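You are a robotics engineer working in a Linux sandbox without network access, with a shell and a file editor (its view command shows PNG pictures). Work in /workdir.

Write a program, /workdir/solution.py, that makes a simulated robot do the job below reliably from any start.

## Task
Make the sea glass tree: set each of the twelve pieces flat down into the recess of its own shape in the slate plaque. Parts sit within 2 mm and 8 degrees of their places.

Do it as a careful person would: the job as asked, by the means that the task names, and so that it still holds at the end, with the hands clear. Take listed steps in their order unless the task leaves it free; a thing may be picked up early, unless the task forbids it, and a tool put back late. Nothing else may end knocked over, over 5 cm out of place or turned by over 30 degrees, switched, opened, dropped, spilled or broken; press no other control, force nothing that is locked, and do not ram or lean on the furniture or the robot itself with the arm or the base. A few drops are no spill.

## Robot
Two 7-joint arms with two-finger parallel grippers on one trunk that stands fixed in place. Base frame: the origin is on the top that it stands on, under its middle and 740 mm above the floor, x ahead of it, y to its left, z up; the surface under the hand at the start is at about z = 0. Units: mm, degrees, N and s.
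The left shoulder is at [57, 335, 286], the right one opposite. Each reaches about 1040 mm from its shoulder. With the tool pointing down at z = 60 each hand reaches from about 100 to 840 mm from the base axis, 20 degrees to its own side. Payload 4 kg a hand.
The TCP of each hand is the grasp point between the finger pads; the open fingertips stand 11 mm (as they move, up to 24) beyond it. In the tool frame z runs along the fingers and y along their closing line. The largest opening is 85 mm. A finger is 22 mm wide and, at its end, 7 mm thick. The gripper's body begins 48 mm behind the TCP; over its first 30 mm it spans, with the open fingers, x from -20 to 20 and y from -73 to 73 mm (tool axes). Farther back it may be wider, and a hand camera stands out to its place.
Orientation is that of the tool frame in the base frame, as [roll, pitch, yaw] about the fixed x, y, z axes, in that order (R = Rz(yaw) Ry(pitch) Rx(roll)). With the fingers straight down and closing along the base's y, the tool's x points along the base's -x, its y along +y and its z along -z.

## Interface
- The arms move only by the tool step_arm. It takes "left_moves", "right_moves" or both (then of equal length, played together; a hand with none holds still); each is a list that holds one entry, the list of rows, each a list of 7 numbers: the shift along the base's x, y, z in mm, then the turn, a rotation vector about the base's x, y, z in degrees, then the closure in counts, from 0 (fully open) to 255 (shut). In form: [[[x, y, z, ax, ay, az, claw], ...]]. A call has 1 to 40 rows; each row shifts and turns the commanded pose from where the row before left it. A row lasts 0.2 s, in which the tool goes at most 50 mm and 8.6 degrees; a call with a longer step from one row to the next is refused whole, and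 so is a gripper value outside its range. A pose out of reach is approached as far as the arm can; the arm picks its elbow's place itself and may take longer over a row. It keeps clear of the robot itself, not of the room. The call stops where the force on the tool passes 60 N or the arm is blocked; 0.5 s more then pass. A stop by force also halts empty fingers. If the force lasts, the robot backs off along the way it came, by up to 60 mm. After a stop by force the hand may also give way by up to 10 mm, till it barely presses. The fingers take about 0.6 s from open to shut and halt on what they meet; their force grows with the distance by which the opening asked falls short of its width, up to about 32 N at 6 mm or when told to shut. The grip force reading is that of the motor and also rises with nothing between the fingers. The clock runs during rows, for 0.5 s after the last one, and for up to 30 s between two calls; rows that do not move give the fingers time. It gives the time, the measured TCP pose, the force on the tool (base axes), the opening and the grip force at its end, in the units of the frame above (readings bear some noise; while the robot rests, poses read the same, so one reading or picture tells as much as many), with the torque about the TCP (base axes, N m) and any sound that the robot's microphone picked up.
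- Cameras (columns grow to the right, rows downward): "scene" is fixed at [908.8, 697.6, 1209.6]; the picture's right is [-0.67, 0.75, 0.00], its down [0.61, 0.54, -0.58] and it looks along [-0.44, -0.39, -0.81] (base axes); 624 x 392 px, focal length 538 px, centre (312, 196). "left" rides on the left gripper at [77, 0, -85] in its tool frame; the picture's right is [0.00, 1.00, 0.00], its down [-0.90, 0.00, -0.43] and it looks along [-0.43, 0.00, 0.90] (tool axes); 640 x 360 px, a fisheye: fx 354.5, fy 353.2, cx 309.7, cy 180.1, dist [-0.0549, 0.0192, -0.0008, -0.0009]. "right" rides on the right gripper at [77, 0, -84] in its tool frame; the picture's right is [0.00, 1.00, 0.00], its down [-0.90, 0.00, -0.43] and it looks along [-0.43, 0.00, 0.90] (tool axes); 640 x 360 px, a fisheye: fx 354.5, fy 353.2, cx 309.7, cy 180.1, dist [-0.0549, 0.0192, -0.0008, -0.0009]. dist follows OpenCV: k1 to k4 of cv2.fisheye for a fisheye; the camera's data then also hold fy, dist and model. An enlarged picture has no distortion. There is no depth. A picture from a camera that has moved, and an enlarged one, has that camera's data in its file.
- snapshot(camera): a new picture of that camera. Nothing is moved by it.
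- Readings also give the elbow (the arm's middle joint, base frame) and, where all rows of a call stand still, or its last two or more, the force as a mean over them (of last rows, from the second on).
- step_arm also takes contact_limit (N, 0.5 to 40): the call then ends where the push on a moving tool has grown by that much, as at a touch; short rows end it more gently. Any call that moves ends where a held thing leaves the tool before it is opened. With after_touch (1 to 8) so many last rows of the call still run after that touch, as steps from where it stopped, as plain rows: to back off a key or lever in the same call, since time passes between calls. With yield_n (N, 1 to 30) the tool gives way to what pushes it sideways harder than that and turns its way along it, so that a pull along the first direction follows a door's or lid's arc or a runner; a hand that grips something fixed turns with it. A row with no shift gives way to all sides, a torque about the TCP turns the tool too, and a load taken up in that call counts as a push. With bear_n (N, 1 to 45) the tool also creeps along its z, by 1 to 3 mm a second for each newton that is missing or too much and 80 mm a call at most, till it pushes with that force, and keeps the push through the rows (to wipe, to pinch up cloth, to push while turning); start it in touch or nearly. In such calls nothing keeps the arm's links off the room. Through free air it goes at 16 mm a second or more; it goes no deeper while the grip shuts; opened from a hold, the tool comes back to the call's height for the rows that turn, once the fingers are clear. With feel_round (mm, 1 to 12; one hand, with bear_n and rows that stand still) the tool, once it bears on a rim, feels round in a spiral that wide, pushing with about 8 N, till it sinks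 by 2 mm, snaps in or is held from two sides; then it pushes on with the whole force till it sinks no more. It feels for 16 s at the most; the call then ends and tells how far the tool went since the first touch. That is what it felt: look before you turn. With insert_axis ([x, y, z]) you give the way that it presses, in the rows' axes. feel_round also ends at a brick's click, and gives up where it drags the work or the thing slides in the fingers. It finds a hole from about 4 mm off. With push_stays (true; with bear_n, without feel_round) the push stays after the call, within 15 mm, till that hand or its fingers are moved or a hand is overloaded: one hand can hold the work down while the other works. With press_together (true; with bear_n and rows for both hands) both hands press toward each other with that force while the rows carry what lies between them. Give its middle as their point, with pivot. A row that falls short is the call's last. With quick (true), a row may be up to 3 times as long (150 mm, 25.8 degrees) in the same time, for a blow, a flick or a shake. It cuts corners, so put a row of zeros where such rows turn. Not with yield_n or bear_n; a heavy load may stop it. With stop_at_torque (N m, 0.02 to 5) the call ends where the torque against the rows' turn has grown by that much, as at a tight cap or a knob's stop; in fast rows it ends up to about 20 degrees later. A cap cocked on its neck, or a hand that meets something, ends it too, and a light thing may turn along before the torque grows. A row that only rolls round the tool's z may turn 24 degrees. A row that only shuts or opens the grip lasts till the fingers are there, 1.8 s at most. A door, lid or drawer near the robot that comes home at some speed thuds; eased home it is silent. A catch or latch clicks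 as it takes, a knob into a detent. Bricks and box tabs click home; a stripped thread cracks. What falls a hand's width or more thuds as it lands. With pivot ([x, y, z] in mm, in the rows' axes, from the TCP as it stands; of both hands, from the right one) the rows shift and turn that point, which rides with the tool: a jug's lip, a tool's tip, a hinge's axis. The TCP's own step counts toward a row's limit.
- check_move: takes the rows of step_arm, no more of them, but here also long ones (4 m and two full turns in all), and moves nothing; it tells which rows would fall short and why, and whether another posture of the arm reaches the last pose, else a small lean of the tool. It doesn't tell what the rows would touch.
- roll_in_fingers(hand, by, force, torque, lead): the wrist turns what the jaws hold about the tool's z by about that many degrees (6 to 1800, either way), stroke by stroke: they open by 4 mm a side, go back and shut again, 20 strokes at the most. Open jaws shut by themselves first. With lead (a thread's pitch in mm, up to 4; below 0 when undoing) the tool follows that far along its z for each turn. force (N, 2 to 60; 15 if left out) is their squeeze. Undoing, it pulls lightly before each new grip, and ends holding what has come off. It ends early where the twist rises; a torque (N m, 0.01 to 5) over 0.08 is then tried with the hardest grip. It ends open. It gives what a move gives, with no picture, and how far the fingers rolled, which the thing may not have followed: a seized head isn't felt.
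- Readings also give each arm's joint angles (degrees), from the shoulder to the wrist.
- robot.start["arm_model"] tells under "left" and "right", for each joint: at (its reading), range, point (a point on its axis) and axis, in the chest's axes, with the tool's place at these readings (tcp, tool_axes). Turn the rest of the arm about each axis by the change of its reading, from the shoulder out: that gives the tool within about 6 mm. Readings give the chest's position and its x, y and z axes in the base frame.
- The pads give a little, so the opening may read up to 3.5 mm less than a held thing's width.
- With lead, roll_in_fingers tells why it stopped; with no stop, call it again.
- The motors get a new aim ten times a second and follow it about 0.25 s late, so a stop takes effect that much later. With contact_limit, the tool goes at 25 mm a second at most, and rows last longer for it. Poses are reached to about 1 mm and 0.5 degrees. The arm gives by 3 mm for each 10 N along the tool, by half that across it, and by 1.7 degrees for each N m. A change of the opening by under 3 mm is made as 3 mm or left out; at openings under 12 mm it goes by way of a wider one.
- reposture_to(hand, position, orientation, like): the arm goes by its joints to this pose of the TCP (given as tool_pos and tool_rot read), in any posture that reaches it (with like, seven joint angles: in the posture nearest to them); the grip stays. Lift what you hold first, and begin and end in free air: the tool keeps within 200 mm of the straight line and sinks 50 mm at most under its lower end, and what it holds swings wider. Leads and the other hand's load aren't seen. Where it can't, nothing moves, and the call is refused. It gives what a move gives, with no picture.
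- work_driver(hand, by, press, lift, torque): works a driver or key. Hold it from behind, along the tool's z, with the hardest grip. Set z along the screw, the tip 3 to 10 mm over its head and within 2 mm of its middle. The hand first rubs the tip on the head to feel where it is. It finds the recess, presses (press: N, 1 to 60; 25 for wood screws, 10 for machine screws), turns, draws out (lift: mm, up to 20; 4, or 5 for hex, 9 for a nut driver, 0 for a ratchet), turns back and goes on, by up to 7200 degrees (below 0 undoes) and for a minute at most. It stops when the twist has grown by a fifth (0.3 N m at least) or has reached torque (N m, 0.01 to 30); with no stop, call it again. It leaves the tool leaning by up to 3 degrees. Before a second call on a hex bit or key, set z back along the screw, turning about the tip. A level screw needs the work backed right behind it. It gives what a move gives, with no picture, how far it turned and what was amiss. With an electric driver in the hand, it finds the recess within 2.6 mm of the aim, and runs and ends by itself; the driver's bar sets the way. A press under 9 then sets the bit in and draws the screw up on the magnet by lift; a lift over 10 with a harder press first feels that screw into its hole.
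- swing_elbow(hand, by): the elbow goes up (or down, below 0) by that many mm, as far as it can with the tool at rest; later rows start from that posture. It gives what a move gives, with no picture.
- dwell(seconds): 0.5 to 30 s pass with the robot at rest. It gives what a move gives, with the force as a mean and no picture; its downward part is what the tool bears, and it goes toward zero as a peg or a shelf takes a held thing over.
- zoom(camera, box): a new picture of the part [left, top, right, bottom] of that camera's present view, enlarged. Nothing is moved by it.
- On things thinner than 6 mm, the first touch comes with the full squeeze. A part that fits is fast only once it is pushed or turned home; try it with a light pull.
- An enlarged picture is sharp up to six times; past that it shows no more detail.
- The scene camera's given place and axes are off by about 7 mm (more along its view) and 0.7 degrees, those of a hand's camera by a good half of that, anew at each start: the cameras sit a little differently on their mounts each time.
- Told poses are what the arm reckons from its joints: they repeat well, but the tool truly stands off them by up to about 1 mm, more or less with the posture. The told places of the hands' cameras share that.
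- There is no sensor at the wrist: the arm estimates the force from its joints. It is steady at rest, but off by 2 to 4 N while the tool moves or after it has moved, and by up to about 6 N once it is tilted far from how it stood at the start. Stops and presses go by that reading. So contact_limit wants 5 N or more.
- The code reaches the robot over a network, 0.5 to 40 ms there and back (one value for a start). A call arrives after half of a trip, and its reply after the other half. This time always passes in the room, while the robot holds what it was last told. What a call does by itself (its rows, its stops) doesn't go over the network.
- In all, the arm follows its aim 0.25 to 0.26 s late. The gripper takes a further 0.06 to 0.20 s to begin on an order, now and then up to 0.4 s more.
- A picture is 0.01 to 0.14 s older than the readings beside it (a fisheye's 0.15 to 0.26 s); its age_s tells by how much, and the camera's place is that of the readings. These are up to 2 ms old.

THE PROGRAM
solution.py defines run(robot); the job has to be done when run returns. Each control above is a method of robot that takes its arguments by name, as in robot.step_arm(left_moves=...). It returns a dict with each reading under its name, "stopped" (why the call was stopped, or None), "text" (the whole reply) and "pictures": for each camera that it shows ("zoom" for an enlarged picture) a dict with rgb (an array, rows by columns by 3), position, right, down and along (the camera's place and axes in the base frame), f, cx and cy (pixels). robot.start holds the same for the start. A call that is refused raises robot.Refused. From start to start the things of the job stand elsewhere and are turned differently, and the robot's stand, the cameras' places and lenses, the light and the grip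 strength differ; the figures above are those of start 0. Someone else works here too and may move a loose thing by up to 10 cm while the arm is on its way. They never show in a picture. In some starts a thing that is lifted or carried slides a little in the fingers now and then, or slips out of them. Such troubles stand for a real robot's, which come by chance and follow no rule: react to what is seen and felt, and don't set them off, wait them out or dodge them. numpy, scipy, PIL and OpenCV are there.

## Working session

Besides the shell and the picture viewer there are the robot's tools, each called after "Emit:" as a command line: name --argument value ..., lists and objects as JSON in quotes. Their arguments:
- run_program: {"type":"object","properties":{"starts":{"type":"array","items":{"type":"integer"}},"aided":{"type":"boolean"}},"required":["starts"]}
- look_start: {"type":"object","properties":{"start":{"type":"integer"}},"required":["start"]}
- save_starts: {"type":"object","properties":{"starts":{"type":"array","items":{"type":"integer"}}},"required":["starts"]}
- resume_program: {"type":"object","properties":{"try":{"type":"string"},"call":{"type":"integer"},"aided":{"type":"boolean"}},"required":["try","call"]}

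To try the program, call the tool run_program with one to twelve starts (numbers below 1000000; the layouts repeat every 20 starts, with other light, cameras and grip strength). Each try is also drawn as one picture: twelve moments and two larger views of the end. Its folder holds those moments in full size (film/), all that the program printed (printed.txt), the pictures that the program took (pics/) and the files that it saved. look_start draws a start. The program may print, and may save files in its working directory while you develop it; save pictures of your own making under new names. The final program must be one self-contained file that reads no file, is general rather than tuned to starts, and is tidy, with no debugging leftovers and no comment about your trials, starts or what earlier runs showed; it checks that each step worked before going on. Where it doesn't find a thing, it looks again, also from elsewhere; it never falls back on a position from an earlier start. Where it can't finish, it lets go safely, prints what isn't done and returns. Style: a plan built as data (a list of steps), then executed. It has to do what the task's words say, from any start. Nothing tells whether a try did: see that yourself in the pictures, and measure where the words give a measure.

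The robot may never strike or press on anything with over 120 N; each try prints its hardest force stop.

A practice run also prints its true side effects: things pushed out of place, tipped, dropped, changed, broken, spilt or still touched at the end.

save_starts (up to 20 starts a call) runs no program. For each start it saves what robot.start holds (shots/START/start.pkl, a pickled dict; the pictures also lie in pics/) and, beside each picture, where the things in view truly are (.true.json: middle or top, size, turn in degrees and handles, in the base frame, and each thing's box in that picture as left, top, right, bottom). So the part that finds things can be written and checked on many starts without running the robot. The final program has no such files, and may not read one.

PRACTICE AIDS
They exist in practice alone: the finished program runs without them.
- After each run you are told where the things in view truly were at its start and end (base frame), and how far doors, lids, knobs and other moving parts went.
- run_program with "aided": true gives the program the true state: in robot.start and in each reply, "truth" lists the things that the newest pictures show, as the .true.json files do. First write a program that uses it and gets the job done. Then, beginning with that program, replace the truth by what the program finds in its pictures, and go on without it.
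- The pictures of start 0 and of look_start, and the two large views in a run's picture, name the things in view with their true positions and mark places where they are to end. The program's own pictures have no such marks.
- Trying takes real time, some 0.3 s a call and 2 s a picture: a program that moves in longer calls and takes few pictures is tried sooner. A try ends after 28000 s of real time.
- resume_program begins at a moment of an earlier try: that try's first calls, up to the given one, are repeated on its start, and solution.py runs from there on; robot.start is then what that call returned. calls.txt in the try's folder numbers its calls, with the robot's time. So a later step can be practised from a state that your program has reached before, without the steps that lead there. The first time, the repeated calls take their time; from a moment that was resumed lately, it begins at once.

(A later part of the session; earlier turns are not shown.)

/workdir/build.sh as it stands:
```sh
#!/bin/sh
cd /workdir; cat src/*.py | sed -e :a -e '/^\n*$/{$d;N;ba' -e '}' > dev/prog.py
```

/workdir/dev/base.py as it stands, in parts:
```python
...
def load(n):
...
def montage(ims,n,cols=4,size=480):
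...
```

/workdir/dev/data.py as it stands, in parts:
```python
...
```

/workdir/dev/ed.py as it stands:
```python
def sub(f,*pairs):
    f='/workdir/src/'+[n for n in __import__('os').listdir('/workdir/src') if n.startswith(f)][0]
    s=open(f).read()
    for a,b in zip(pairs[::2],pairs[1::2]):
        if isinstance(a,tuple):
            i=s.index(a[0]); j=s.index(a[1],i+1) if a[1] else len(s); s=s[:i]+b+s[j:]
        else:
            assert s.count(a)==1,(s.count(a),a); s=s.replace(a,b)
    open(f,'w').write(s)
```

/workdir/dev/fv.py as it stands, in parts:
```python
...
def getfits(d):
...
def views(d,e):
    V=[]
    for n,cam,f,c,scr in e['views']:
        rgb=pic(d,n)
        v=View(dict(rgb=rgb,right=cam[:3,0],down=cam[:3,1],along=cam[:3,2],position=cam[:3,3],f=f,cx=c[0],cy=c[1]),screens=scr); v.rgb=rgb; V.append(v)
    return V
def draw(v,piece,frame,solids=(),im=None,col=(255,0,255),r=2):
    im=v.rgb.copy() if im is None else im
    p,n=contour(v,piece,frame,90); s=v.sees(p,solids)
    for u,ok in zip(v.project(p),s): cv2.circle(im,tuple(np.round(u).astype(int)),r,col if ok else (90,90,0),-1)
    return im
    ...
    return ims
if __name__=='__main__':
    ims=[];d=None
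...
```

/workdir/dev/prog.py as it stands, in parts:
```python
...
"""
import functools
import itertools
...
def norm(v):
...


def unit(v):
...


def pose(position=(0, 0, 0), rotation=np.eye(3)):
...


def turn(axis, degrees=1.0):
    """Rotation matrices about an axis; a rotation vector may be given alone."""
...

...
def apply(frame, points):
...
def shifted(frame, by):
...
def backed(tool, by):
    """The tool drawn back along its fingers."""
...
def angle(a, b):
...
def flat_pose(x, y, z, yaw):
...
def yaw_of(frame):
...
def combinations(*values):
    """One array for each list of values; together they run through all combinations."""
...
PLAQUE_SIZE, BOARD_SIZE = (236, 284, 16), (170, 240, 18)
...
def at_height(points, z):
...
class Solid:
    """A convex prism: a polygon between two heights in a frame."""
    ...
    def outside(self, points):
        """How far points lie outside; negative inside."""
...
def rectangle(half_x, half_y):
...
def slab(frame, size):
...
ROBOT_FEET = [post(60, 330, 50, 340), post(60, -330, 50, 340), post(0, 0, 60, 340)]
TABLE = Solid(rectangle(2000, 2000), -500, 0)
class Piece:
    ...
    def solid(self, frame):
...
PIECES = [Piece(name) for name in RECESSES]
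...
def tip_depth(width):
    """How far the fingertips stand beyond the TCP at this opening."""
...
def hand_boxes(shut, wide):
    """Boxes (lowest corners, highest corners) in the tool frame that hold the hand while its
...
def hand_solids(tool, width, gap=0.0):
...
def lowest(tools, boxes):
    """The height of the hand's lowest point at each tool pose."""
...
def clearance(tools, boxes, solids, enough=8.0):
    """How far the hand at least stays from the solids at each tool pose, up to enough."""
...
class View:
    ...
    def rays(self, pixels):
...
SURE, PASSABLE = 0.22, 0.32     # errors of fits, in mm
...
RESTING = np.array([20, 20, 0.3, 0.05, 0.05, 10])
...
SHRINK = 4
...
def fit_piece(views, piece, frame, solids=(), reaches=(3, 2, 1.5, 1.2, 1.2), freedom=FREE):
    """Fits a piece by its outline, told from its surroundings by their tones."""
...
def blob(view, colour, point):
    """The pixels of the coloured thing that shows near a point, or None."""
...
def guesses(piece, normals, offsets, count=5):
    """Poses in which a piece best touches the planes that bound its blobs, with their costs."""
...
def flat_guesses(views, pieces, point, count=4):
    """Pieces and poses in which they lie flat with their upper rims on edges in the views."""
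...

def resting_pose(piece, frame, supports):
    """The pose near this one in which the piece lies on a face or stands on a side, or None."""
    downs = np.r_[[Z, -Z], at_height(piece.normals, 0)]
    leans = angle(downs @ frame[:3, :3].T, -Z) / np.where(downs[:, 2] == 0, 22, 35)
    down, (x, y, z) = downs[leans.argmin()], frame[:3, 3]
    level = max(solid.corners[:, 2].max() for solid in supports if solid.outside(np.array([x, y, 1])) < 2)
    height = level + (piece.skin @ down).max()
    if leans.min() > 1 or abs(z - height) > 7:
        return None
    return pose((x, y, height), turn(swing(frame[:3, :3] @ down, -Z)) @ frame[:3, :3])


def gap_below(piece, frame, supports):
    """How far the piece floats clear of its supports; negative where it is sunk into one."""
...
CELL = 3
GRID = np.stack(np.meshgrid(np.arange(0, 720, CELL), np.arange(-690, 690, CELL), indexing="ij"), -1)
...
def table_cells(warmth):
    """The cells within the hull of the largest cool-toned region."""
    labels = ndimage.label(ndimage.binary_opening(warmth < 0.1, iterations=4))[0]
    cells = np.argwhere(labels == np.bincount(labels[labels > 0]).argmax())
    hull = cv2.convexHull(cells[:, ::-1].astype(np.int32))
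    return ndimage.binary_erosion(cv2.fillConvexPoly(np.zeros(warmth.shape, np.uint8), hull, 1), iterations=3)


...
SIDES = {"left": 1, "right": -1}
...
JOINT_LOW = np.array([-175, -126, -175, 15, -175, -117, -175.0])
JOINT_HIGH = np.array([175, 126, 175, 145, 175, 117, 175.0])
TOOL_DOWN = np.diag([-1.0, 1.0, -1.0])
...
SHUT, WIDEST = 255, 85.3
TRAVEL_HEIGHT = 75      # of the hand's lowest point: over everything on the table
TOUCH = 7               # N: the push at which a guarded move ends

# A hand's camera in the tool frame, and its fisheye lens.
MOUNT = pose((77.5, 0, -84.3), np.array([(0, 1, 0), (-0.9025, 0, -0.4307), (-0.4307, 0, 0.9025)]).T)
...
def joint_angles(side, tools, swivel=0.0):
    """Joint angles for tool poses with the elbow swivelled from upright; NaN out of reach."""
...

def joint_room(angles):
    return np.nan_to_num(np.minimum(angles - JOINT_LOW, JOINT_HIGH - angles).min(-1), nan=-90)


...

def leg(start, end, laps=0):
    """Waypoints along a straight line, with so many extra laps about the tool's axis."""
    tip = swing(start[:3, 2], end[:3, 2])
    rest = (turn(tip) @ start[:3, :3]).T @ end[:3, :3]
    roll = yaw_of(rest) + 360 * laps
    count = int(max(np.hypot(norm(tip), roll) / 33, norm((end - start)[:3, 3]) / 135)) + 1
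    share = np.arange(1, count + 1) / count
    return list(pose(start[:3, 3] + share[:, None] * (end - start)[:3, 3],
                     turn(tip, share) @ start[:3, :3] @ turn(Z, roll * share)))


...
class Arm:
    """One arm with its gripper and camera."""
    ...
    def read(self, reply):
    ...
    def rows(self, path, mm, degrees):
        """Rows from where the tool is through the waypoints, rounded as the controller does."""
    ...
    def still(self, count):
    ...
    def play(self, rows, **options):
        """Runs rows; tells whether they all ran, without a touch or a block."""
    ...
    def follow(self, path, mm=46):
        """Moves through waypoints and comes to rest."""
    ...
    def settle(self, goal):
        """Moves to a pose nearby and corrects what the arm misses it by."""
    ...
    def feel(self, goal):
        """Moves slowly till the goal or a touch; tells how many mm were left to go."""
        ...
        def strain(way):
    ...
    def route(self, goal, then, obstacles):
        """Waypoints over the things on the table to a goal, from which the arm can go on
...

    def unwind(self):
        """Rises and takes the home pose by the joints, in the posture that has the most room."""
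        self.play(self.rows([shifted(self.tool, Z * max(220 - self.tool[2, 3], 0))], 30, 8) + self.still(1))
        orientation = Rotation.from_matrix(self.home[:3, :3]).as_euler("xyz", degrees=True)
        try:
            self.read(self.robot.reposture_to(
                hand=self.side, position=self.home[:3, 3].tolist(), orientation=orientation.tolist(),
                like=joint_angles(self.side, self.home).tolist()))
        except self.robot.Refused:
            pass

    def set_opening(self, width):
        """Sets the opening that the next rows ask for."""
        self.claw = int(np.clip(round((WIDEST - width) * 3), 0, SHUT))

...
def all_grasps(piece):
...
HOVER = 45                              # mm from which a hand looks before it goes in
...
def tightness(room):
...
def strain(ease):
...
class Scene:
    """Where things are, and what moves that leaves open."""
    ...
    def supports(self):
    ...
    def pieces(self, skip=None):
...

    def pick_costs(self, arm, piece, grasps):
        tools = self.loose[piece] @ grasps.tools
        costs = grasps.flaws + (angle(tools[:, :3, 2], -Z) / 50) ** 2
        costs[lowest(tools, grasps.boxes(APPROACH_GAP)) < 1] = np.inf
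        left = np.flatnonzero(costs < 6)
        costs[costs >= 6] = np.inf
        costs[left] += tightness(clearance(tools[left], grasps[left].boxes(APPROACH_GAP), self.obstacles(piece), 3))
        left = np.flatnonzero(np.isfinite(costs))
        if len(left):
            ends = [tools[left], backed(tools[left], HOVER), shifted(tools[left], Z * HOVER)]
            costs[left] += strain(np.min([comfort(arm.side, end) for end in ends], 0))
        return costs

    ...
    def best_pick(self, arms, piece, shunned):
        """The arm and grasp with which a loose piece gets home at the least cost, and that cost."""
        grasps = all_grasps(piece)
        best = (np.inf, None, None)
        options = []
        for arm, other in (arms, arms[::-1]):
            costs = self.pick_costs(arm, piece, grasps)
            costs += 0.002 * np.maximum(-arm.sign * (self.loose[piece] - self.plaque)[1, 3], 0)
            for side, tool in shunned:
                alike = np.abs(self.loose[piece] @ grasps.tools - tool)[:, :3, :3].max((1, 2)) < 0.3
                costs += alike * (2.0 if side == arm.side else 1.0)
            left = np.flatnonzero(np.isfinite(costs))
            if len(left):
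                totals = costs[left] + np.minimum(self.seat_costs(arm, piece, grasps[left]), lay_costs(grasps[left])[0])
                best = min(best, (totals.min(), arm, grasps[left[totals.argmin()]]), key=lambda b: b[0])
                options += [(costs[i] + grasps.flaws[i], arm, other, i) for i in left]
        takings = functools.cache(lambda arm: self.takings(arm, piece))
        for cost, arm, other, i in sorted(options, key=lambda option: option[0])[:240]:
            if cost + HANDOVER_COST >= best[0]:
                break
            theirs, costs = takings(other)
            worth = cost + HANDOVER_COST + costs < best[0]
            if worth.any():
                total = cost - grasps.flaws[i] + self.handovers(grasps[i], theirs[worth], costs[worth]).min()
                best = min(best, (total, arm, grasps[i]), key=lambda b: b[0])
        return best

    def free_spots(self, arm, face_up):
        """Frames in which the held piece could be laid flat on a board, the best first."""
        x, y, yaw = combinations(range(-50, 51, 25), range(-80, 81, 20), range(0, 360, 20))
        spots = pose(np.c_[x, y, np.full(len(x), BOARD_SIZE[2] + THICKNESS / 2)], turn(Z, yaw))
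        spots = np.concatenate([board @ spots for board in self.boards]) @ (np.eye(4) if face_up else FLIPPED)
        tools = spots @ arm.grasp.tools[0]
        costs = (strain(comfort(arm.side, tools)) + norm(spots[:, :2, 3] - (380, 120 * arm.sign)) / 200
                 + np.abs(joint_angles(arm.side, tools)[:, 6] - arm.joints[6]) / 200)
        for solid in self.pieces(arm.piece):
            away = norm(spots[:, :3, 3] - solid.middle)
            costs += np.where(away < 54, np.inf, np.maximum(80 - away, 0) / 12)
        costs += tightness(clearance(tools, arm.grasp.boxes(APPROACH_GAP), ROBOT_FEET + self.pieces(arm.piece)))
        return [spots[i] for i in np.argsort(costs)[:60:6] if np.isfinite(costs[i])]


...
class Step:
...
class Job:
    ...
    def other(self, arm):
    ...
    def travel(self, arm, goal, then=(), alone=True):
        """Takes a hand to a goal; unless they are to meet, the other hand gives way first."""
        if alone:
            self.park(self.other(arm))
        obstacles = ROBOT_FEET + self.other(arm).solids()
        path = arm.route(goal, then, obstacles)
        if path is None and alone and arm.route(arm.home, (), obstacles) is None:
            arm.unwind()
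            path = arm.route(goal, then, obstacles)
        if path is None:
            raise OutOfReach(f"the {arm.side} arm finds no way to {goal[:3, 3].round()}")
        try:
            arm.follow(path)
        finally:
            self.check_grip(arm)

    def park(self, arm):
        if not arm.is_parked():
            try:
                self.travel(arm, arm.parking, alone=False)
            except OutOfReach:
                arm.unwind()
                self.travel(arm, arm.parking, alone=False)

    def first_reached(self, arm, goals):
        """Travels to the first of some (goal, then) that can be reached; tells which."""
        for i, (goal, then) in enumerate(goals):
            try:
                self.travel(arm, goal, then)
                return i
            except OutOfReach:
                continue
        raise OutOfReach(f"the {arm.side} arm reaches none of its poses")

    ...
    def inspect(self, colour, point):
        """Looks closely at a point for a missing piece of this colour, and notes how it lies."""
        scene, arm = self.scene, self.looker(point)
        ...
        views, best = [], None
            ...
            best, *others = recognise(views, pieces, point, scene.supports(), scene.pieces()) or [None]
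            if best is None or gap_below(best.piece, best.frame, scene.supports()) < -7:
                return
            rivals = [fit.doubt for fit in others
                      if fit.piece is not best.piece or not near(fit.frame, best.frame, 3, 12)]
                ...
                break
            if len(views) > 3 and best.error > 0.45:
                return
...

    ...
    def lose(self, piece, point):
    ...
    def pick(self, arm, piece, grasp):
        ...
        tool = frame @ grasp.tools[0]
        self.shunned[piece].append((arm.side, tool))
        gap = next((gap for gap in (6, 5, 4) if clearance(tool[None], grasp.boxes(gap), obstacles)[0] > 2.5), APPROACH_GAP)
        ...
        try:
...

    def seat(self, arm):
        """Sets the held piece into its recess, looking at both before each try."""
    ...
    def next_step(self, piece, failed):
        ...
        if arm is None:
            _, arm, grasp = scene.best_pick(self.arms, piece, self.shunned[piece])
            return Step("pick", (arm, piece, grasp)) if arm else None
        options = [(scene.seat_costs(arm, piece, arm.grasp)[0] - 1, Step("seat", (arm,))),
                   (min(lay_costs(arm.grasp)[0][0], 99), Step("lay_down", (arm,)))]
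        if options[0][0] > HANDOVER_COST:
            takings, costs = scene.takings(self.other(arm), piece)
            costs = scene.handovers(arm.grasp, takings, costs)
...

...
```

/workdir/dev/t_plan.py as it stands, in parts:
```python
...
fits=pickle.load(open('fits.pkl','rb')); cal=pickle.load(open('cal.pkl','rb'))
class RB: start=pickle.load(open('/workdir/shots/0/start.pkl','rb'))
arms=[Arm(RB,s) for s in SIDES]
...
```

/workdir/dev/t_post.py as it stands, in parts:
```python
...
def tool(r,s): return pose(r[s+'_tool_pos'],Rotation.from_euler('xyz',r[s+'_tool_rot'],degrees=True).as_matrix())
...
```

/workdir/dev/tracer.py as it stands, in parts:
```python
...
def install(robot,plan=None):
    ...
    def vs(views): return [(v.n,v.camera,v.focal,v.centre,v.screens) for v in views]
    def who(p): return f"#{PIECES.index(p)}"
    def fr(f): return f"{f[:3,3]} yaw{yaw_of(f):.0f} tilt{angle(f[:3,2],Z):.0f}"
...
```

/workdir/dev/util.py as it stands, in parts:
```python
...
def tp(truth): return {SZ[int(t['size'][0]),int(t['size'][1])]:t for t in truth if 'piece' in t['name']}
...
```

View /workdir/pics/a.png

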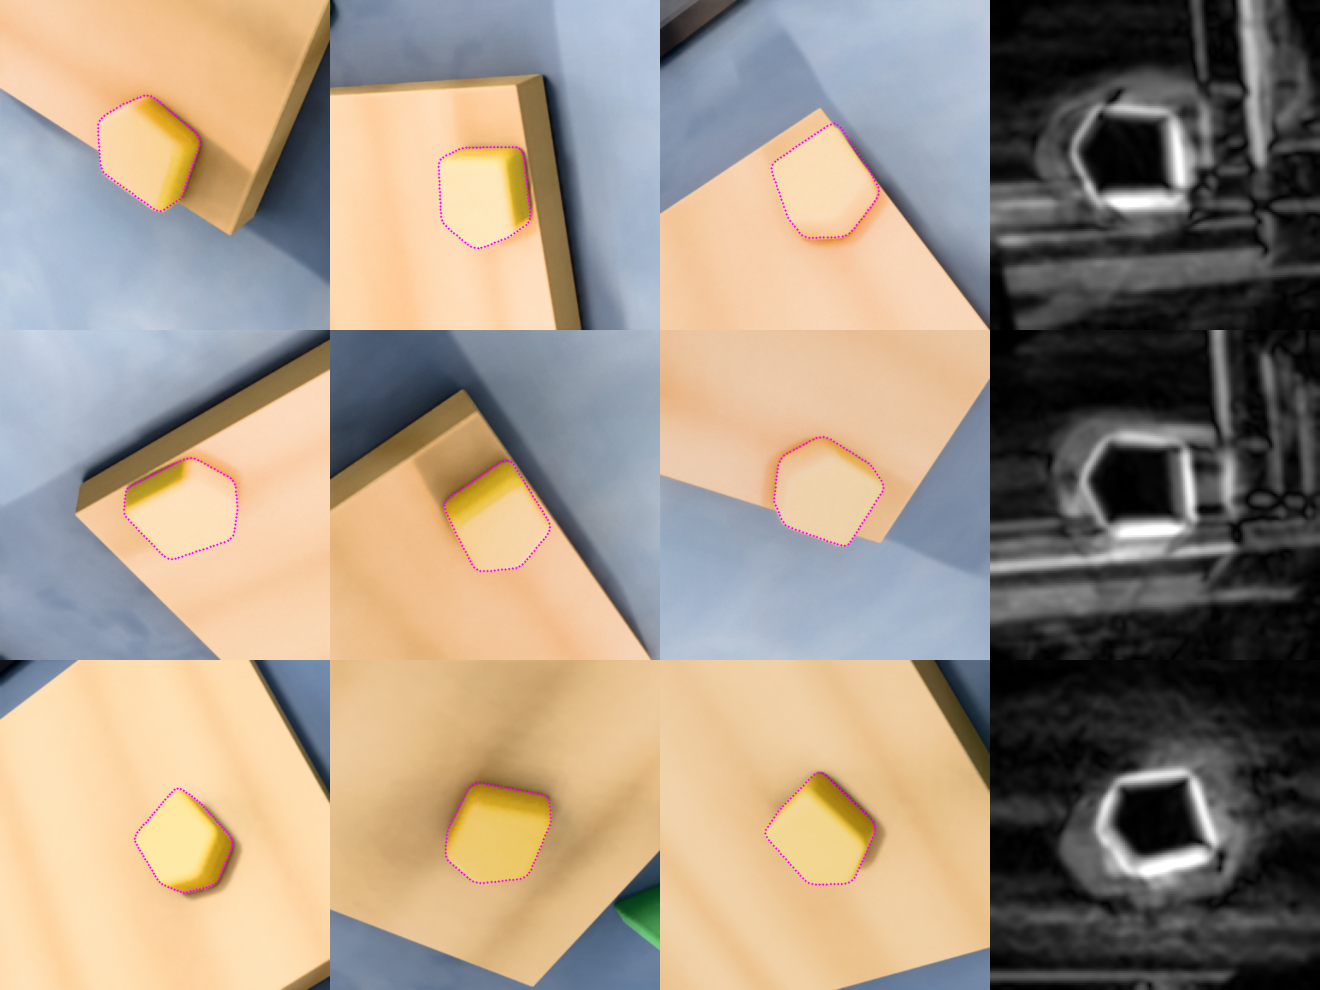

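```bash
cd /workdir/dev; cat > e2.py <<'E'
from ed import sub
sub('20','return Solid(rectangle(size[0] / 2, size[1] / 2), 0, size[2], frame)','return Solid(rectangle(size[0] / 2, size[1] / 2), -30, size[2], frame)')
sub('30',('def guesses(','    corners = np.r_'),'''def touching_poses(piece, normals, offsets, count=5):
    """Poses in which a piece best touches some planes from within, with their costs."""
''',
'def edge_field(','''def blob_guesses(views, pieces, point, count):
    """Pieces and poses that fill the outlines of the coloured thing near a point."""
    normals, offsets = [], []
    for view in views:
        pixels = blob(view, pieces[0].colour, point)
        if pixels is not None:
            spokes = turn(Z, np.arange(0, 360, 15))[:, :2, 0]
            touching = pixels[(pixels @ spokes.T).argmax(0)] + spokes * SHRINK / 2
            normals.append(unit(np.cross(view.rays(touching + spokes[:, ::-1] * (-1, 1)), view.rays(touching))))
            offsets.append(normals[-1] @ view.eye)
    if len(normals) < 2:
        return []
    normals, offsets = np.concatenate(normals), np.concatenate(offsets)
    found = [(cost, piece, frame) for piece in pieces
             for cost, frame in touching_poses(piece, normals, offsets, count)]
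    return [(piece, frame) for _, piece, frame in sorted(found, key=lambda guess: guess[0])[:count]]


def edge_field(''',
('def recognise(',None),'''def refine(views, piece, frame, supports, solids):
    """The more likely of a free fit and one that rests on a support; None if it is sunk in."""
    solids = supports[1:] + solids
    fit = fit_piece(views, piece, frame, solids)
    gap = gap_below(piece, fit.frame, supports)
    fit.doubt = 1.15 * fit.error + 0.04 * np.clip(abs(gap) - 0.5, 1, 3.5)
    resting = resting_pose(piece, fit.frame, supports)
    if resting is not None:
        rested = fit_piece(views, piece, resting, solids, freedom=RESTING)
        fit = min(fit, rested, key=lambda other: other.doubt)
    return fit if gap_below(piece, fit.frame, supports) > -7 else None


def recognise(views, pieces, point, supports, solids):
    """Fits of these pieces, all of one colour, to the thing near a point; the best first.
    The search widens till one of them is sure."""
    searches = (lambda: blob_guesses(views, pieces, point, 6), lambda: flat_guesses(views, pieces, point),
                lambda: blob_guesses(views, pieces, point, 24)[6:])
    fits = []
    for search in searches:
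        fits += filter(None, (refine(views, piece, frame, supports, solids) for piece, frame in search()))
        if any(fit.doubt < SURE for fit in fits):
            break
    return sorted(fits, key=lambda fit: fit.doubt)


''')
E
python3 e2.py; ../build.sh
sed -i 's/; v.rgb=rgb; V.append(v)/; v.raw=rgb; V.append(v)/; s/v\.rgb\.copy()/v.raw.copy()/g' fv.py
cat > t_wrong.py <<'E'
from fv import *
for d in sys.argv[1:]:
    d,F=getfits(d.split('/')[-1]); 
    for i,e in enumerate(F):
        if e['kind']!='rec' or len(e['views'])!=3: continue
        V=views(d,e); t=time.time(); sup=[TABLE]+[slab(s.frame,sz) for s,sz in zip(e['supports'][1:],(PLAQUE_SIZE,BOARD_SIZE,BOARD_SIZE))]
        P=[PIECES[k] for k in e['pieces']]
        R=recognise(V,P,e['point'],sup,e['solids']); t=time.time()-t
        o=f"{d[-7:]} {i} {P[0].colour[:3]} {t:.1f}s "
        if R: o+=f"#{PIECES.index(R[0].piece)} e{R[0].error:.2f} d{R[0].doubt:.2f} tilt{angle(R[0].frame[:3,2],Z):.0f} z{R[0].frame[2,3]:.1f}"
        if R and R[0].error<.25:
            W=[refine(V,p,f,sup,e['solids']) for p,f in flat_guesses(V,[p for p in PIECES if p is not R[0].piece],e['point'],3)]
            o+=' wrong '+str(sorted((round(w.doubt,2),PIECES.index(w.piece)) for w in W if w)[:2])
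        print(o,flush=True)
E
(python3 t_wrong.py 010_start0 010_start3 > w1.txt &  python3 t_wrong.py 010_start7 > w2.txt; wait); cat w1.txt w2.txt
```

```text
_start0 16 aqu 0.9s #6 e0.12 d0.12 tilt0 z6.2 wrong [(0.43, 0), (0.47, 0)]
_start0 17 blu 0.7s #5 e0.10 d0.15 tilt38 z16.3 wrong [(0.54, 8), (0.54, 9)]
_start0 18 aqu 0.8s #7 e0.10 d0.10 tilt0 z6.3 wrong [(0.33, 11), (0.4, 10)]
_start0 19 aqu 0.9s #2 e0.09 d0.09 tilt0 z24.1 wrong [(0.42, 8), (0.43, 8)]
_start0 20 bro 2.5s #11 e0.23 d0.23 tilt0 z24.0 wrong [(0.48, 0), (0.48, 7)]
_start0 23 gre 0.9s #4 e0.15 d0.15 tilt0 z24.0 wrong [(0.32, 2), (0.39, 10)]
_start0 24 blu 0.7s #10 e0.12 d0.12 tilt180 z6.5 wrong [(0.39, 3), (0.44, 4)]
_start0 25 whi 0.8s #3 e0.08 d0.08 tilt0 z24.1 wrong [(0.34, 10), (0.44, 7)]
_start0 26 gre 0.9s #1 e0.16 d0.16 tilt90 z11.8 wrong [(0.42, 7), (0.52, 3)]
_start0 27 gre 0.7s #9 e0.09 d0.09 tilt0 z6.2 wrong [(0.45, 8), (0.49, 0)]
_start0 28 whi 0.8s #8 e0.09 d0.09 tilt180 z6.5 wrong [(0.38, 0), (0.47, 6)]
_start0 29 yel 1.1s #0 e0.47 d0.47 tilt0 z5.9
_start0 30 yel 1.6s #0 e0.07 d0.07 tilt0 z24.3 wrong [(0.42, 8), (0.48, 8)]
_start3 16 aqu 1.0s #6 e0.11 d0.11 tilt180 z6.7 wrong [(0.46, 0), (0.53, 0)]
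_start3 17 blu 0.8s #5 e0.12 d0.12 tilt90 z9.2 wrong [(0.47, 3), (0.51, 3)]
_start3 18 bro 2.8s #11 e0.25 d0.25 tilt0 z24.3
_start3 22 aqu 0.6s #7 e0.14 d0.14 tilt0 z24.4 wrong [(0.43, 10), (0.48, 4)]
_start3 23 aqu 0.6s #2 e0.11 d0.11 tilt0 z24.4 wrong [(0.41, 8), (0.51, 0)]
_start3 24 gre 0.7s #4 e0.13 d0.13 tilt0 z24.4 wrong [(0.4, 2), (0.45, 7)]
_start3 25 gre 0.7s #9 e0.11 d0.11 tilt0 z6.2 wrong [(0.45, 0), (0.46, 8)]
_start3 26 yel 0.4s #0 e0.08 d0.13 tilt64 z15.3 wrong [(0.41, 11), (0.43, 11)]
_start3 27 gre 0.6s #1 e0.10 d0.10 tilt0 z6.2 wrong [(0.45, 7), (0.5, 10)]
_start3 28 blu 0.5s #10 e0.09 d0.09 tilt0 z24.2 wrong [(0.36, 3), (0.41, 4)]
_start3 29 whi 0.7s #8 e0.09 d0.09 tilt0 z24.2 wrong [(0.44, 0), (0.47, 6)]
_start3 30 whi 0.6s #3 e0.14 d0.14 tilt90 z10.3 wrong [(0.49, 5), (0.52, 5)]
_start3 106 aqu 1.0s #6 e0.49 d0.49 tilt0 z6.3
_start3 108 aqu 0.7s #6 e0.06 d0.06 tilt180 z6.6 wrong [(0.45, 8), (0.46, 0)]
_start7 16 blu 0.9s #5 e0.10 d0.10 tilt0 z24.3 wrong [(0.41, 3), (0.42, 3)]
_start7 17 aqu 1.0s #6 e0.08 d0.08 tilt0 z6.4 wrong [(0.47, 8), (0.48, 0)]
_start7 18 aqu 0.8s #2 e0.10 d0.10 tilt0 z24.3 wrong [(0.4, 8), (0.43, 6)]
_start7 19 aqu 0.7s #7 e0.06 d0.06 tilt0 z24.3 wrong [(0.41, 10), (0.43, 2)]
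_start7 20 bro 0.7s #11 e0.15 d0.15 tilt0 z24.3 wrong [(0.44, 8), (0.45, 0)]
_start7 21 gre 0.7s #4 e0.15 d0.15 tilt180 z6.5 wrong [(0.3, 2), (0.33, 3)]
_start7 22 gre 0.8s #9 e0.09 d0.09 tilt180 z6.7 wrong [(0.43, 8), (0.48, 8)]
_start7 23 yel 1.3s #0 e0.14 d0.14 tilt0 z24.2 wrong [(0.48, 6), (0.49, 6)]
_start7 24 blu 0.8s #10 e0.09 d0.09 tilt0 z24.1 wrong [(0.38, 3), (0.44, 4)]
_start7 25 whi 0.9s #8 e0.07 d0.07 tilt0 z24.3 wrong [(0.41, 0), (0.45, 6)]
_start7 26 gre 0.8s #1 e0.08 d0.08 tilt0 z24.1 wrong [(0.49, 10), (0.5, 10)]
_start7 27 whi 0.7s #3 e0.06 d0.06 tilt0 z24.3 wrong [(0.36, 10), (0.4, 2)]
_start7 28 yel 2.2s #0 e0.38 d0.58 tilt111 z38.3
_start7 30 yel 2.1s #0 e0.37 d0.57 tilt67 z31.9
_start7 33 yel 2.8s #0 e0.45 d0.45 tilt0 z23.8
_start7 89 yel 1.7s #0 e0.17 d0.17 tilt0 z24.4 wrong [(0.42, 8), (0.49, 6)]
_start7 90 yel 2.2s 
```

```bash
cd /workdir/dev; python3 fv.py 010_start0 20:3 010_start3 18:3 010_start7 20:2
```

```text
(no output)
```

View /workdir/pics/a.png

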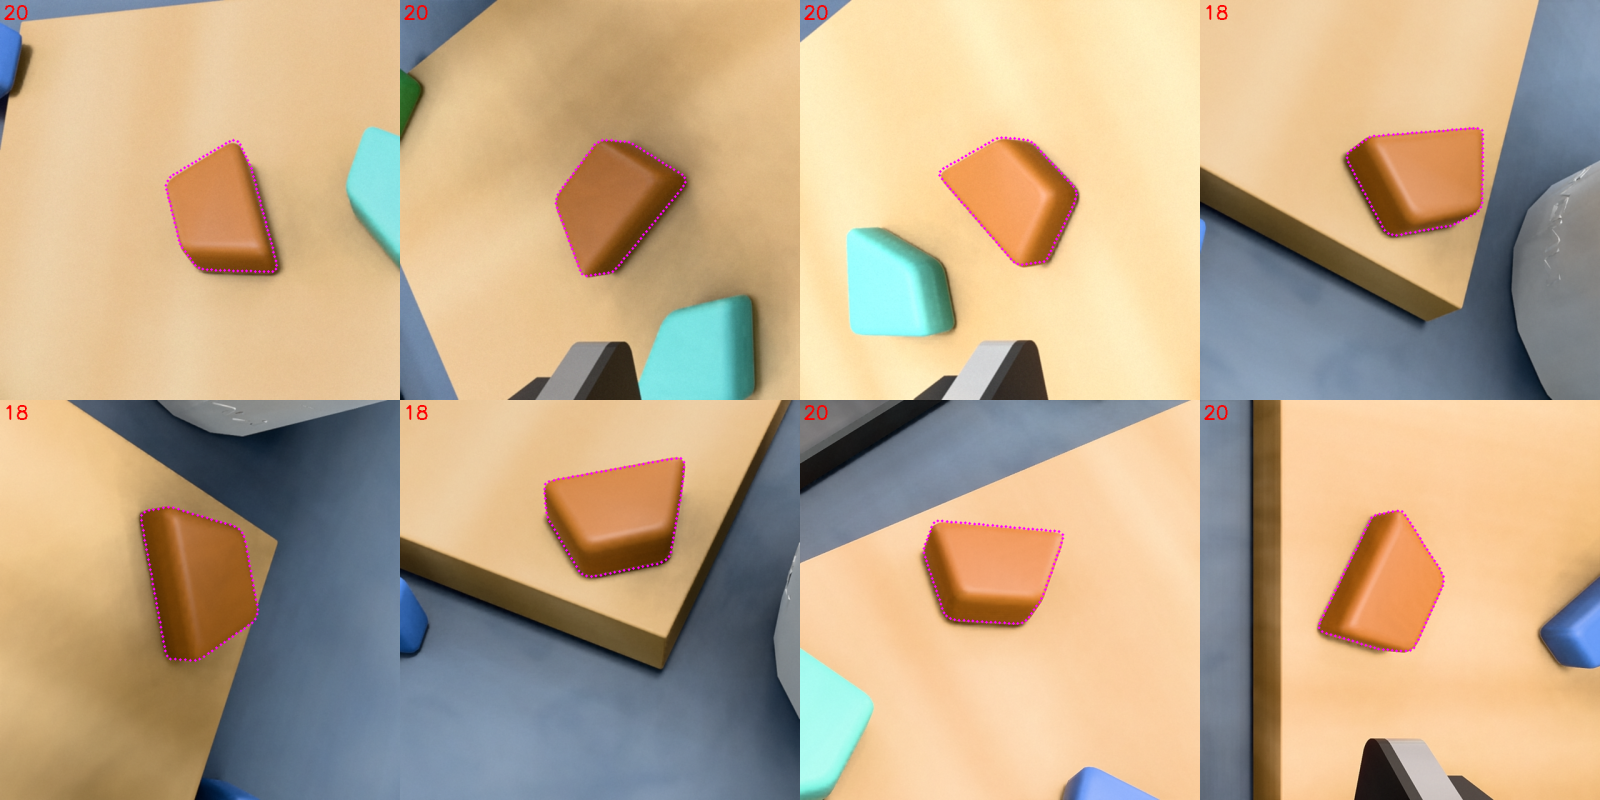

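```bash
cd /workdir/dev; cat > e3.py <<'E'
from ed import sub
sub('40',
('def joint_room(','def leg('),'''def postures(side, tools):
    """Some postures for each tool pose, and how many degrees each has to spare, up to 25."""
    swivels = (0, -25, 25, -50, 50)
    angles = np.array([joint_angles(side, tools, swivel) for swivel in swivels])
    room = np.nan_to_num(np.minimum(angles - JOINT_LOW, JOINT_HIGH - angles).min(-1), nan=-90)
    return angles, (np.minimum(room, 25).T - np.abs(swivels) / 5).T


def comfort(side, tools):
    return postures(side, tools)[1].max(0)


''',
('    def unwind(','    def set_opening('),'''    def swing_over(self, goal):
        """Goes by the joints to high above a goal, into the posture that suits the goal best."""
        here, there = (shifted(tool, Z * max(SWING_HEIGHT - tool[2, 3], 0)) for tool in (self.tool, goal))
        angles, room = postures(self.side, goal)
        if room.max() < 0 or comfort(self.side, there) < 0:
            return
        self.play(self.rows([here], 30, 8) + self.still(1))
        if lowest(self.tool, hand_boxes(10, WIDEST)) < TRAVEL_HEIGHT + 50:
            return
        orientation = Rotation.from_matrix(there[:3, :3]).as_euler("xyz", degrees=True)
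        with contextlib.suppress(self.robot.Refused):
            self.read(self.robot.reposture_to(hand=self.side, position=there[:3, 3].tolist(),
                                              orientation=orientation.tolist(),
                                              like=angles[room.argmax()].tolist()))

''',
'TOUCH = 7 ','SWING_HEIGHT = 220      # of the TCP where the arm moves by its joints\nTOUCH = 7 ')
sub('00','import functools','import contextlib\nimport functools')
sub('70',
('        if path is None and alone and','        if path is None:\n            raise'),'''        for via in (goal, arm.home):
            if path is None:
                arm.swing_over(via)
                path = arm.route(goal, then, obstacles)
''',
('            try:\n                self.travel(arm, arm.parking','    def first_reached'),'''            self.travel(arm, arm.parking, alone=False)

''',
'self.shunned[piece].append((arm.side, tool))','self.shunned[piece].append((arm.side, grasp.tools[0]))',
'''            if best is None or gap_below(best.piece, best.frame, scene.supports()) < -7:
                return
''','''            if best is None:
                return
''',
'if len(views) > 3 and best.error > 0.45:','if len(views) > 3 and best.doubt > 0.45:',
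)
sub('60','np.abs(self.loose[piece] @ grasps.tools - tool)','np.abs(grasps.tools - tool)')
sub('35','hull, 1), iterations=3)','hull, 1), iterations=7)')
E
python3 e3.py; ../build.sh; tail -12 data.py; ls ../shots/0 ../shots/0/pics; python3 -c "
import json;print(json.dumps(json.load(open('/workdir/shots/0/pics/000_scene.true.json')))[:900])"
```

```text
def dataset(s):
    return load(f'/workdir/runs/008_start{s}/log.pkl'),pickle.load(open(f'/workdir/runs/008_start{s}/truth.pkl','rb'))
def mkview(z,corr=np.eye(4)):
    v=View(z,corr); v.screens=hand_solids(z["tool"],z["width"])[:7]; return v
def truth_frames(tr):
    pl=[flat_pose(*t['centre'][:2],0,t['yaw']) for t in tr if 'plaque' in t['name']][0]
    return pl,[flat_pose(*t['centre'][:2],0,t['yaw']) for t in tr if 'board' in t['name']]
def draw(z,v,piece,frame,solids=(),im=None,col=(255,0,255)):
    im=z['rgb'].copy() if im is None else im
    p,n=contour(v,piece,frame,120); s=v.sees(p,solids)
    for u,ok in zip(v.project(p),s): cv2.circle(im,tuple(np.round(u).astype(int)),2,col if ok else (0,0,0),-1)
    return im
../shots/0:
pics
start.pkl

../shots/0/pics:
000_left.json
000_left.png
000_left.true.json
000_right.json
000_right.png
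000_right.true.json
000_scene.json
000_scene.png
000_scene.true.json
{"time_s": 0.0, "things": [{"name": "slate plaque", "centre": [315.0, 115.0, 8.0], "size": [236.0, 284.0, 16.0], "yaw": 90.0, "tilt": 0, "foot_top_z": [0.0, 16.0], "box": [224, 154, 359, 268]}, {"name": "sea glass piece", "centre": [398.0, -151.0, 25.0], "size": [33.0, 35.0, 13.0], "yaw": 152.0, "tilt": 0, "foot_top_z": [18.0, 31.0], "box": [196, 163, 208, 175]}, {"name": "sea glass piece", "centre": [477.0, -161.0, 15.0], "size": [41.0, 32.0, 13.0], "yaw": 60.0, "tilt": 90, "foot_top_z": [-1.0, 32.0], "box": [175, 180, 182, 194]}, {"name": "sea glass piece", "centre": [337.0, 363.0, 25.0], "size": [34.0, 29.0, 13.0], "yaw": 68.0, "tilt": 0, "foot_top_z": [18.0, 31.0], "box": [353, 260, 368, 273]}, {"name": "sea glass piece", "centre": [208.0, -151.0, 25.0], "size": [41.0, 25.0, 13.0], "yaw": 147.0, "tilt": 0, "foot_top_z": [18.0, 31.0], "box": [245, 127, 258, 136]}, {"name": "sea glass 
```

```bash
cd /workdir/dev; cat > lay.py <<'E'
from util import *
import glob
class RB: start=pickle.load(open('/workdir/shots/0/start.pkl','rb'))
arms=[Arm(RB,s) for s in SIDES]
def things(s):
    T={}
    for f in glob.glob(f'/workdir/shots/{s}/pics/*.true.json'):
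        for t in json.load(open(f))['things']: T[(t['name'],tuple(t['centre']))]=t
    return list(T.values())
def tframe(p,t):
    R=turn(Z,t['yaw'])@turn(X,t['tilt']); lo,hi=p.outline.min(0),p.outline.max(0)
    c=np.array(t['centre'])-R@np.r_[(lo+hi)/2,0]
    if t['tilt']<1 or t['tilt']>179: c[2]=round(t['foot_top_z'][0]/18)*18+6.25
    return pose(c,R)
def scene(s):
    tr=things(s); sc=Scene()
    sc.plaque=[flat_pose(*t['centre'][:2],0,t['yaw']) for t in tr if 'plaque' in t['name']][0]
    sc.boards=[flat_pose(*t['centre'][:2],0,t['yaw']) for t in tr if 'board' in t['name']]
    P=tp(tr); sc.loose={PIECES[k]:tframe(PIECES[k],t) for k,t in P.items()}
    return sc,P
def drawscene(sc,c=(330,100),span=900,px=450,extra=()):
    im=np.full((px,px,3),200,np.uint8); k=px/span
    def P(p): return np.round(((np.array(c)-np.array(p)[...,:2])[...,::-1]*k+px/2)*16).astype(np.int32)
    for s,col in [(s,(90,90,90)) for s in sc.supports()[1:]+ROBOT_FEET]+[(s,(200,60,60)) for s in sc.pieces()]:
        cv2.fillConvexPoly(im,cv2.convexHull(P(s.corners)),col,shift=4)
    for s in extra: cv2.polylines(im,[cv2.convexHull(P(s.corners))],True,(0,0,255),1,shift=4)
    for p,f in sc.loose.items(): cv2.putText(im,f"{PIECES.index(p)}",tuple(P(f[:3,3])//16),0,.4,(0,0,0))
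    return im
if __name__=='__main__':
    ims=[]
    for s in range(20):
        sc,P=scene(s)
        for p,f in sc.loose.items():
            if abs(f[2,2])>.999 and f[2,3]<10 and min(q.outside(f[:3,3]) for q in sc.supports()[1:]+ROBOT_FEET)<45:
                c,a,g=sc.best_pick(arms,p,[]); print(s,PIECES.index(p),f[2,2].round(),f[:3,3].round(),round(c,1),a and g.flaws.round(1),flush=True)
                if not a or g.flaws[0]>1.5:
                    ims.append(drawscene(sc,f[:2,3],200,300,hand_solids(f@g.tools[0],g.widths[0],3)[:2] if a else [])); cv2.putText(ims[-1],str(s),(5,25),0,.8,(0,0,0),2)
    montage(ims,'a',5,300)
E
python3 lay.py
```

```text
0 6 1.0 [403. 482.   6.] 0.4 [0.1]
0 8 -1.0 [ 240. -257.    6.] 5.4 [0.1]
0 9 1.0 [ 312. -229.    6.] 3.7 [1.]
0 10 -1.0 [292. -30.   6.] inf None
1 1 1.0 [ 426. -267.    6.] 0.5 [0.1]
1 4 -1.0 [166.  88.   6.] 7.6 [1.6]
1 6 1.0 [364. 336.   6.] 0.7 [0.1]
1 10 -1.0 [ 119. -215.    6.] 6.8 [0.1]
1 11 1.0 [409. 111.   6.] 0.2 [0.1]
3 1 1.0 [ 417. -170.    6.] 1.7 [0.5]
3 6 -1.0 [319. 420.   6.] 5.6 [0.1]
3 9 1.0 [316. -76.   6.] 3.2 [1.3]
4 0 -1.0 [ 287. -134.    6.] 6.0 [0.]
4 7 1.0 [364. 421.   6.] 0.5 [0.1]
5 1 -1.0 [ 480. -388.    6.] 4.7 [0.1]
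5 2 1.0 [193. 104.   6.] 6.2 [2.3]
5 4 -1.0 [173. 155.   6.] 6.9 [0.]
5 6 1.0 [426. 268.   6.] 0.2 [0.1]
5 11 1.0 [288.  35.   6.] 2.3 [0.9]
6 1 1.0 [ 476. -303.    6.] 0.2 [0.1]
6 7 1.0 [434. 338.   6.] 0.2 [0.1]
6 11 1.0 [231. 331.   6.] 0.9 [0.1]
7 4 -1.0 [191.  86.   6.] 9.3 [1.8]
7 6 1.0 [434. 198.   6.] 0.2 [0.1]
7 9 -1.0 [ 293. -200.    6.] 7.0 [1.1]
8 1 1.0 [ 468. -212.    6.] 0.2 [0.1]
8 5 1.0 [265. 406.   6.] inf None
8 6 1.0 [424. 434.   6.] 0.2 [0.1]
8 7 1.0 [475. 386.   6.] 3.8 [0.8]
8 11 1.0 [337. 209.   6.] 4.7 [1.4]
9 1 -1.0 [ 361. -372.    6.] 5.4 [0.]
9 4 1.0 [143. 172.   6.] 0.5 [0.1]
9 6 1.0 [431. 349.   6.] 0.2 [0.1]
10 6 1.0 [464. 163.   6.] 0.2 [0.1]
10 10 1.0 [ 300. -385.    6.] 5.4 [1.3]
11 1 -1.0 [ 401. -402.    6.] 4.7 [0.1]
11 11 -1.0 [243. 344.   6.] 6.1 [0.4]
12 6 1.0 [ 333. -398.    6.] 1.4 [0.2]
12 8 1.0 [460. 338.   6.] 0.2 [0.1]
13 9 1.0 [ 194. -182.    6.] 0.4 [0.1]
15 2 -1.0 [358.  49.   6.] inf None
15 3 1.0 [ 197. -309.    6.] 3.7 [1.3]
15 6 1.0 [485. 224.   6.] 0.2 [0.1]
15 7 1.0 [427. 268.   6.] 1.9 [0.6]
16 4 1.0 [354. 214.   6.] 5.4 [1.7]
16 6 1.0 [485. 332.   6.] 0.2 [0.1]
16 7 1.0 [395. 426.   6.] 0.3 [0.1]
17 6 1.0 [427. 251.   6.] 0.2 [0.1]
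17 7 1.0 [362. 333.   6.] 0.7 [0.1]
17 8 -1.0 [ 119. -233.    6.] 5.2 [0.1]
18 4 -1.0 [193. 103.   6.] 6.2 [0.9]
18 6 1.0 [405. 320.   6.] 0.3 [0.1]
18 11 1.0 [449. 181.   6.] 0.2 [0.1]
19 1 1.0 [ 422. -343.    6.] 2.2 [0.5]
19 2 -1.0 [245.  50.   6.] inf None
19 3 -1.0 [ 190. -456.    6.] 6.8 [0.6]
19 6 1.0 [425. 128.   6.] 0.2 [0.1]
19 7 1.0 [381. 278.   6.] 0.5 [0.1]
```

View /workdir/pics/a.png

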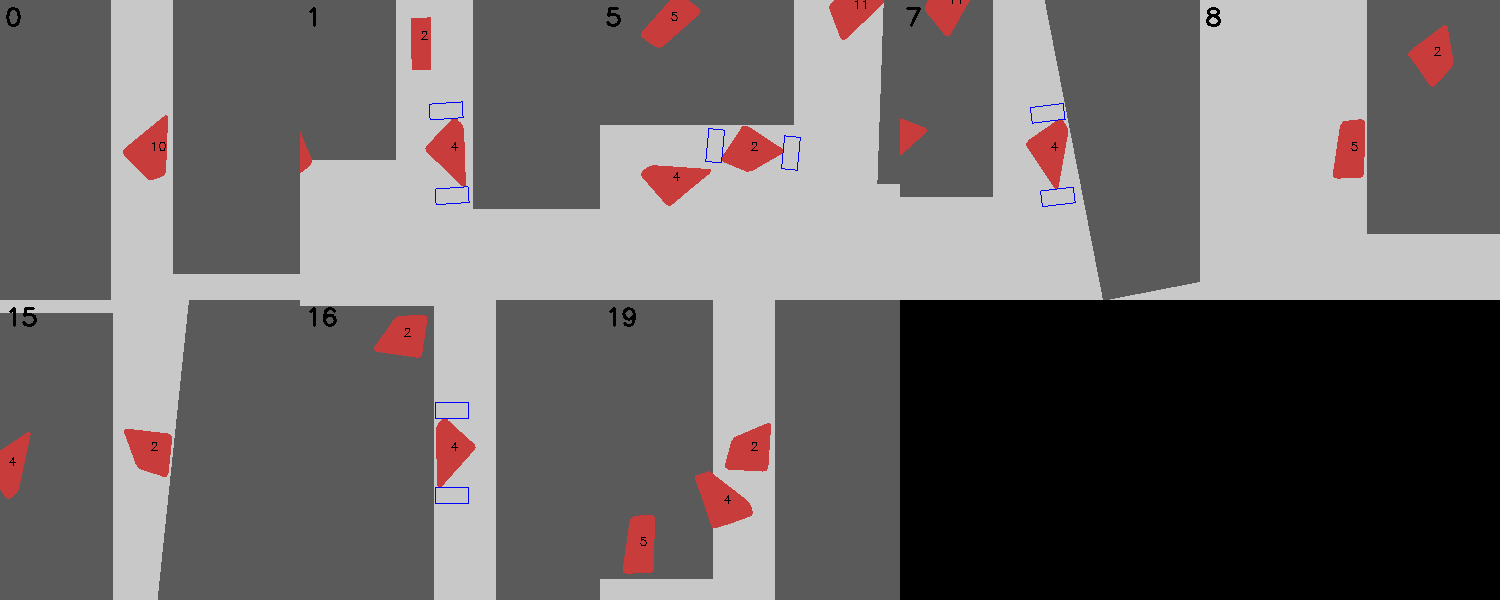

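```bash
cd /workdir/dev; cat > e4.py <<'E'
from ed import sub
sub('60',
'''    def free_spots(self''','''    def free_slides(self, piece):
        """Shifts by which a loose piece can slide without meeting anything or leaving its support."""
        frame, obstacles = self.loose[piece], self.obstacles(piece)
        skin = apply(shifted(frame, 2 * Z), piece.skin)

        def room(shift):
            return min(solid.outside(skin + shift).min() for solid in obstacles)

        least, level, slides = min(room(0), 1.5) - 0.2, level_at(frame[:3, 3], obstacles[:4]), []
        for way in turn(Z, np.arange(0, 360, 15) + yaw_of(self.plaque)) @ X:
            for distance in range(3, 151, 3):
                place = frame[:3, 3] + (distance + 8) * way
                if (room(distance * way) < least or level_at(place, obstacles[:4]) != level
                        or not self.table[norm(GRID - place[:2]) < CELL].any()):
                    break
                if distance in (6, 12, 24, 48, 96, 150):
                    slides.append(distance * way)
        return slides

    def best_drag(self, arms, piece):
        """The arm, the tool pose on top of a piece and the shift that best bare it to the fingers."""
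        frame, obstacles = self.loose[piece], self.obstacles(piece)
        grasps, slides = all_grasps(piece), self.free_slides(piece)
        x, y, yaw = combinations((-6, -3, 0, 3, 6), (-6, -3, 0, 3, 6), range(0, 360, 15))
        top = apply(frame, piece.skin)[:, 2].max()
        tools = pose(at_height(frame[:2, 3] + np.c_[x, y], top + tip_depth(0)), turn(Z, yaw) @ TOOL_DOWN)
        worth = [min(self.pick_costs(arm, piece, grasps, shifted(frame, slide)).min(initial=8) for arm in arms)
                 + norm(slide) / 60 for slide in slides]
        for i in np.argsort(worth):
            ways = [shifted(tools, share * slides[i]) for share in np.linspace(0, 1, 6)]
            costs = np.hypot(x, y) / 3 + tightness(np.min([clearance(way, hand_boxes(0, 0), obstacles, 3) for way in ways], 0))
            costs = [costs + strain(np.minimum(comfort(arm.side, backed(tools, HOVER)), comfort(arm.side, ways[-1])))
                     for arm in arms]
            if np.isfinite(np.min(costs)):
                arm, tool = np.unravel_index(np.argmin(costs), np.shape(costs))
                return arms[arm], tools[tool], slides[i]
        return None

    def free_spots(self''',
'''    def pick_costs(self, arm, piece, grasps):
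        tools = self.loose[piece] @ grasps.tools''','''    def pick_costs(self, arm, piece, grasps, frame):
        tools = frame @ grasps.tools''',
'costs = self.pick_costs(arm, piece, grasps)\n','costs = self.pick_costs(arm, piece, grasps, self.loose[piece])\n')
sub('30','''def resting_pose(''','''def level_at(point, supports):
    """The height of the surface under a point."""
    return max(solid.corners[:, 2].max() for solid in supports if solid.outside(point * (1, 1, 0)) < 2)


def resting_pose(''',
'''    level = max(solid.corners[:, 2].max() for solid in supports if solid.outside(np.array([x, y, 1])) < 2)
    height = level + ''','''    height = level_at(frame[:3, 3], supports) + ''')
sub('70','''    def seat(self, arm):''','''    def drag(self, arm, piece, tool, slide):
        """Slides a piece into the open under the shut fingertips."""
        frame = self.scene.loose[piece]
        arm.set_opening(0)
        self.travel(arm, backed(tool, HOVER), [tool, shifted(tool, slide)])
        arm.settle(backed(tool, 5))
        self.lose(piece, frame[:3, 3] + slide)
        self.shunned[piece].clear()
        if arm.feel(backed(tool, -4)) < 6:
            arm.play(arm.still(3) + arm.rows([shifted(arm.tool, slide)], 3, 2) + arm.still(2), bear_n=PRESS)
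        arm.follow([backed(arm.tool, HOVER)])

    def seat(self, arm):''',
'''            _, arm, grasp = scene.best_pick(self.arms, piece, self.shunned[piece])
            return Step("pick", (arm, piece, grasp)) if arm else None
''','''            _, arm, grasp = scene.best_pick(self.arms, piece, self.shunned[piece])
            if arm:
                return Step("pick", (arm, piece, grasp))
            drag = scene.best_drag(self.arms, piece)
            return drag and Step("drag", (drag[0], piece, *drag[1:]))
''')
sub('40','''TOUCH = 7               # N: the push at which a guarded move ends
''','''TOUCH = 7               # N: the push at which a guarded move ends
PRESS = 8               # N: the push under which a piece is dragged
''')
E
python3 e4.py; ../build.sh; sed -i "s/'nudge'/'drag'/" tracer.py; sed -i "s/'NUDGE'/'DRAG'/" tv.py
cat > t_drag.py <<'E'
from lay import *
ims=[]
for s,k in ((0,10),(8,5),(15,2),(19,2)):
    sc,P=scene(s); sc.table=np.ones(GRID.shape[:2],bool); p=PIECES[k]
    if s==19: del sc.loose[PIECES[4]]
    t=time.time(); print(s,len(sc.free_slides(p)),time.time()-t); r=sc.best_drag(arms,p); print(r and (r[0].side,r[1][:3,3]-sc.loose[p][:3,3],r[2]),time.time()-t)
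    if r:
        sc.loose[p]=shifted(sc.loose[p],r[2]); c,a,g=sc.best_pick(arms,p,[]); print('  then',c,g and g.flaws)
E
python3 t_drag.py
```

```text
0 31 0.5484936237335205
('left', array([ 0.  ,  0.  , 30.74]), array([-4.24,  4.24,  0.  ])) 4.537094831466675
  then 7.198309209011217 [1.37]
8 71 1.504051923751831
None 17.693546056747437
15 26 0.29915571212768555
('left', array([ 0.  ,  0.  , 30.74]), array([3.53, 4.85, 0.  ])) 3.3858463764190674
  then 10.912854534737834 [1.09]
19 31 0.36817169189453125
('right', array([ 0.  ,  0.  , 30.74]), array([0., 6., 0.])) 4.0906500816345215
  then 11.192126086763313 [1.83]
```

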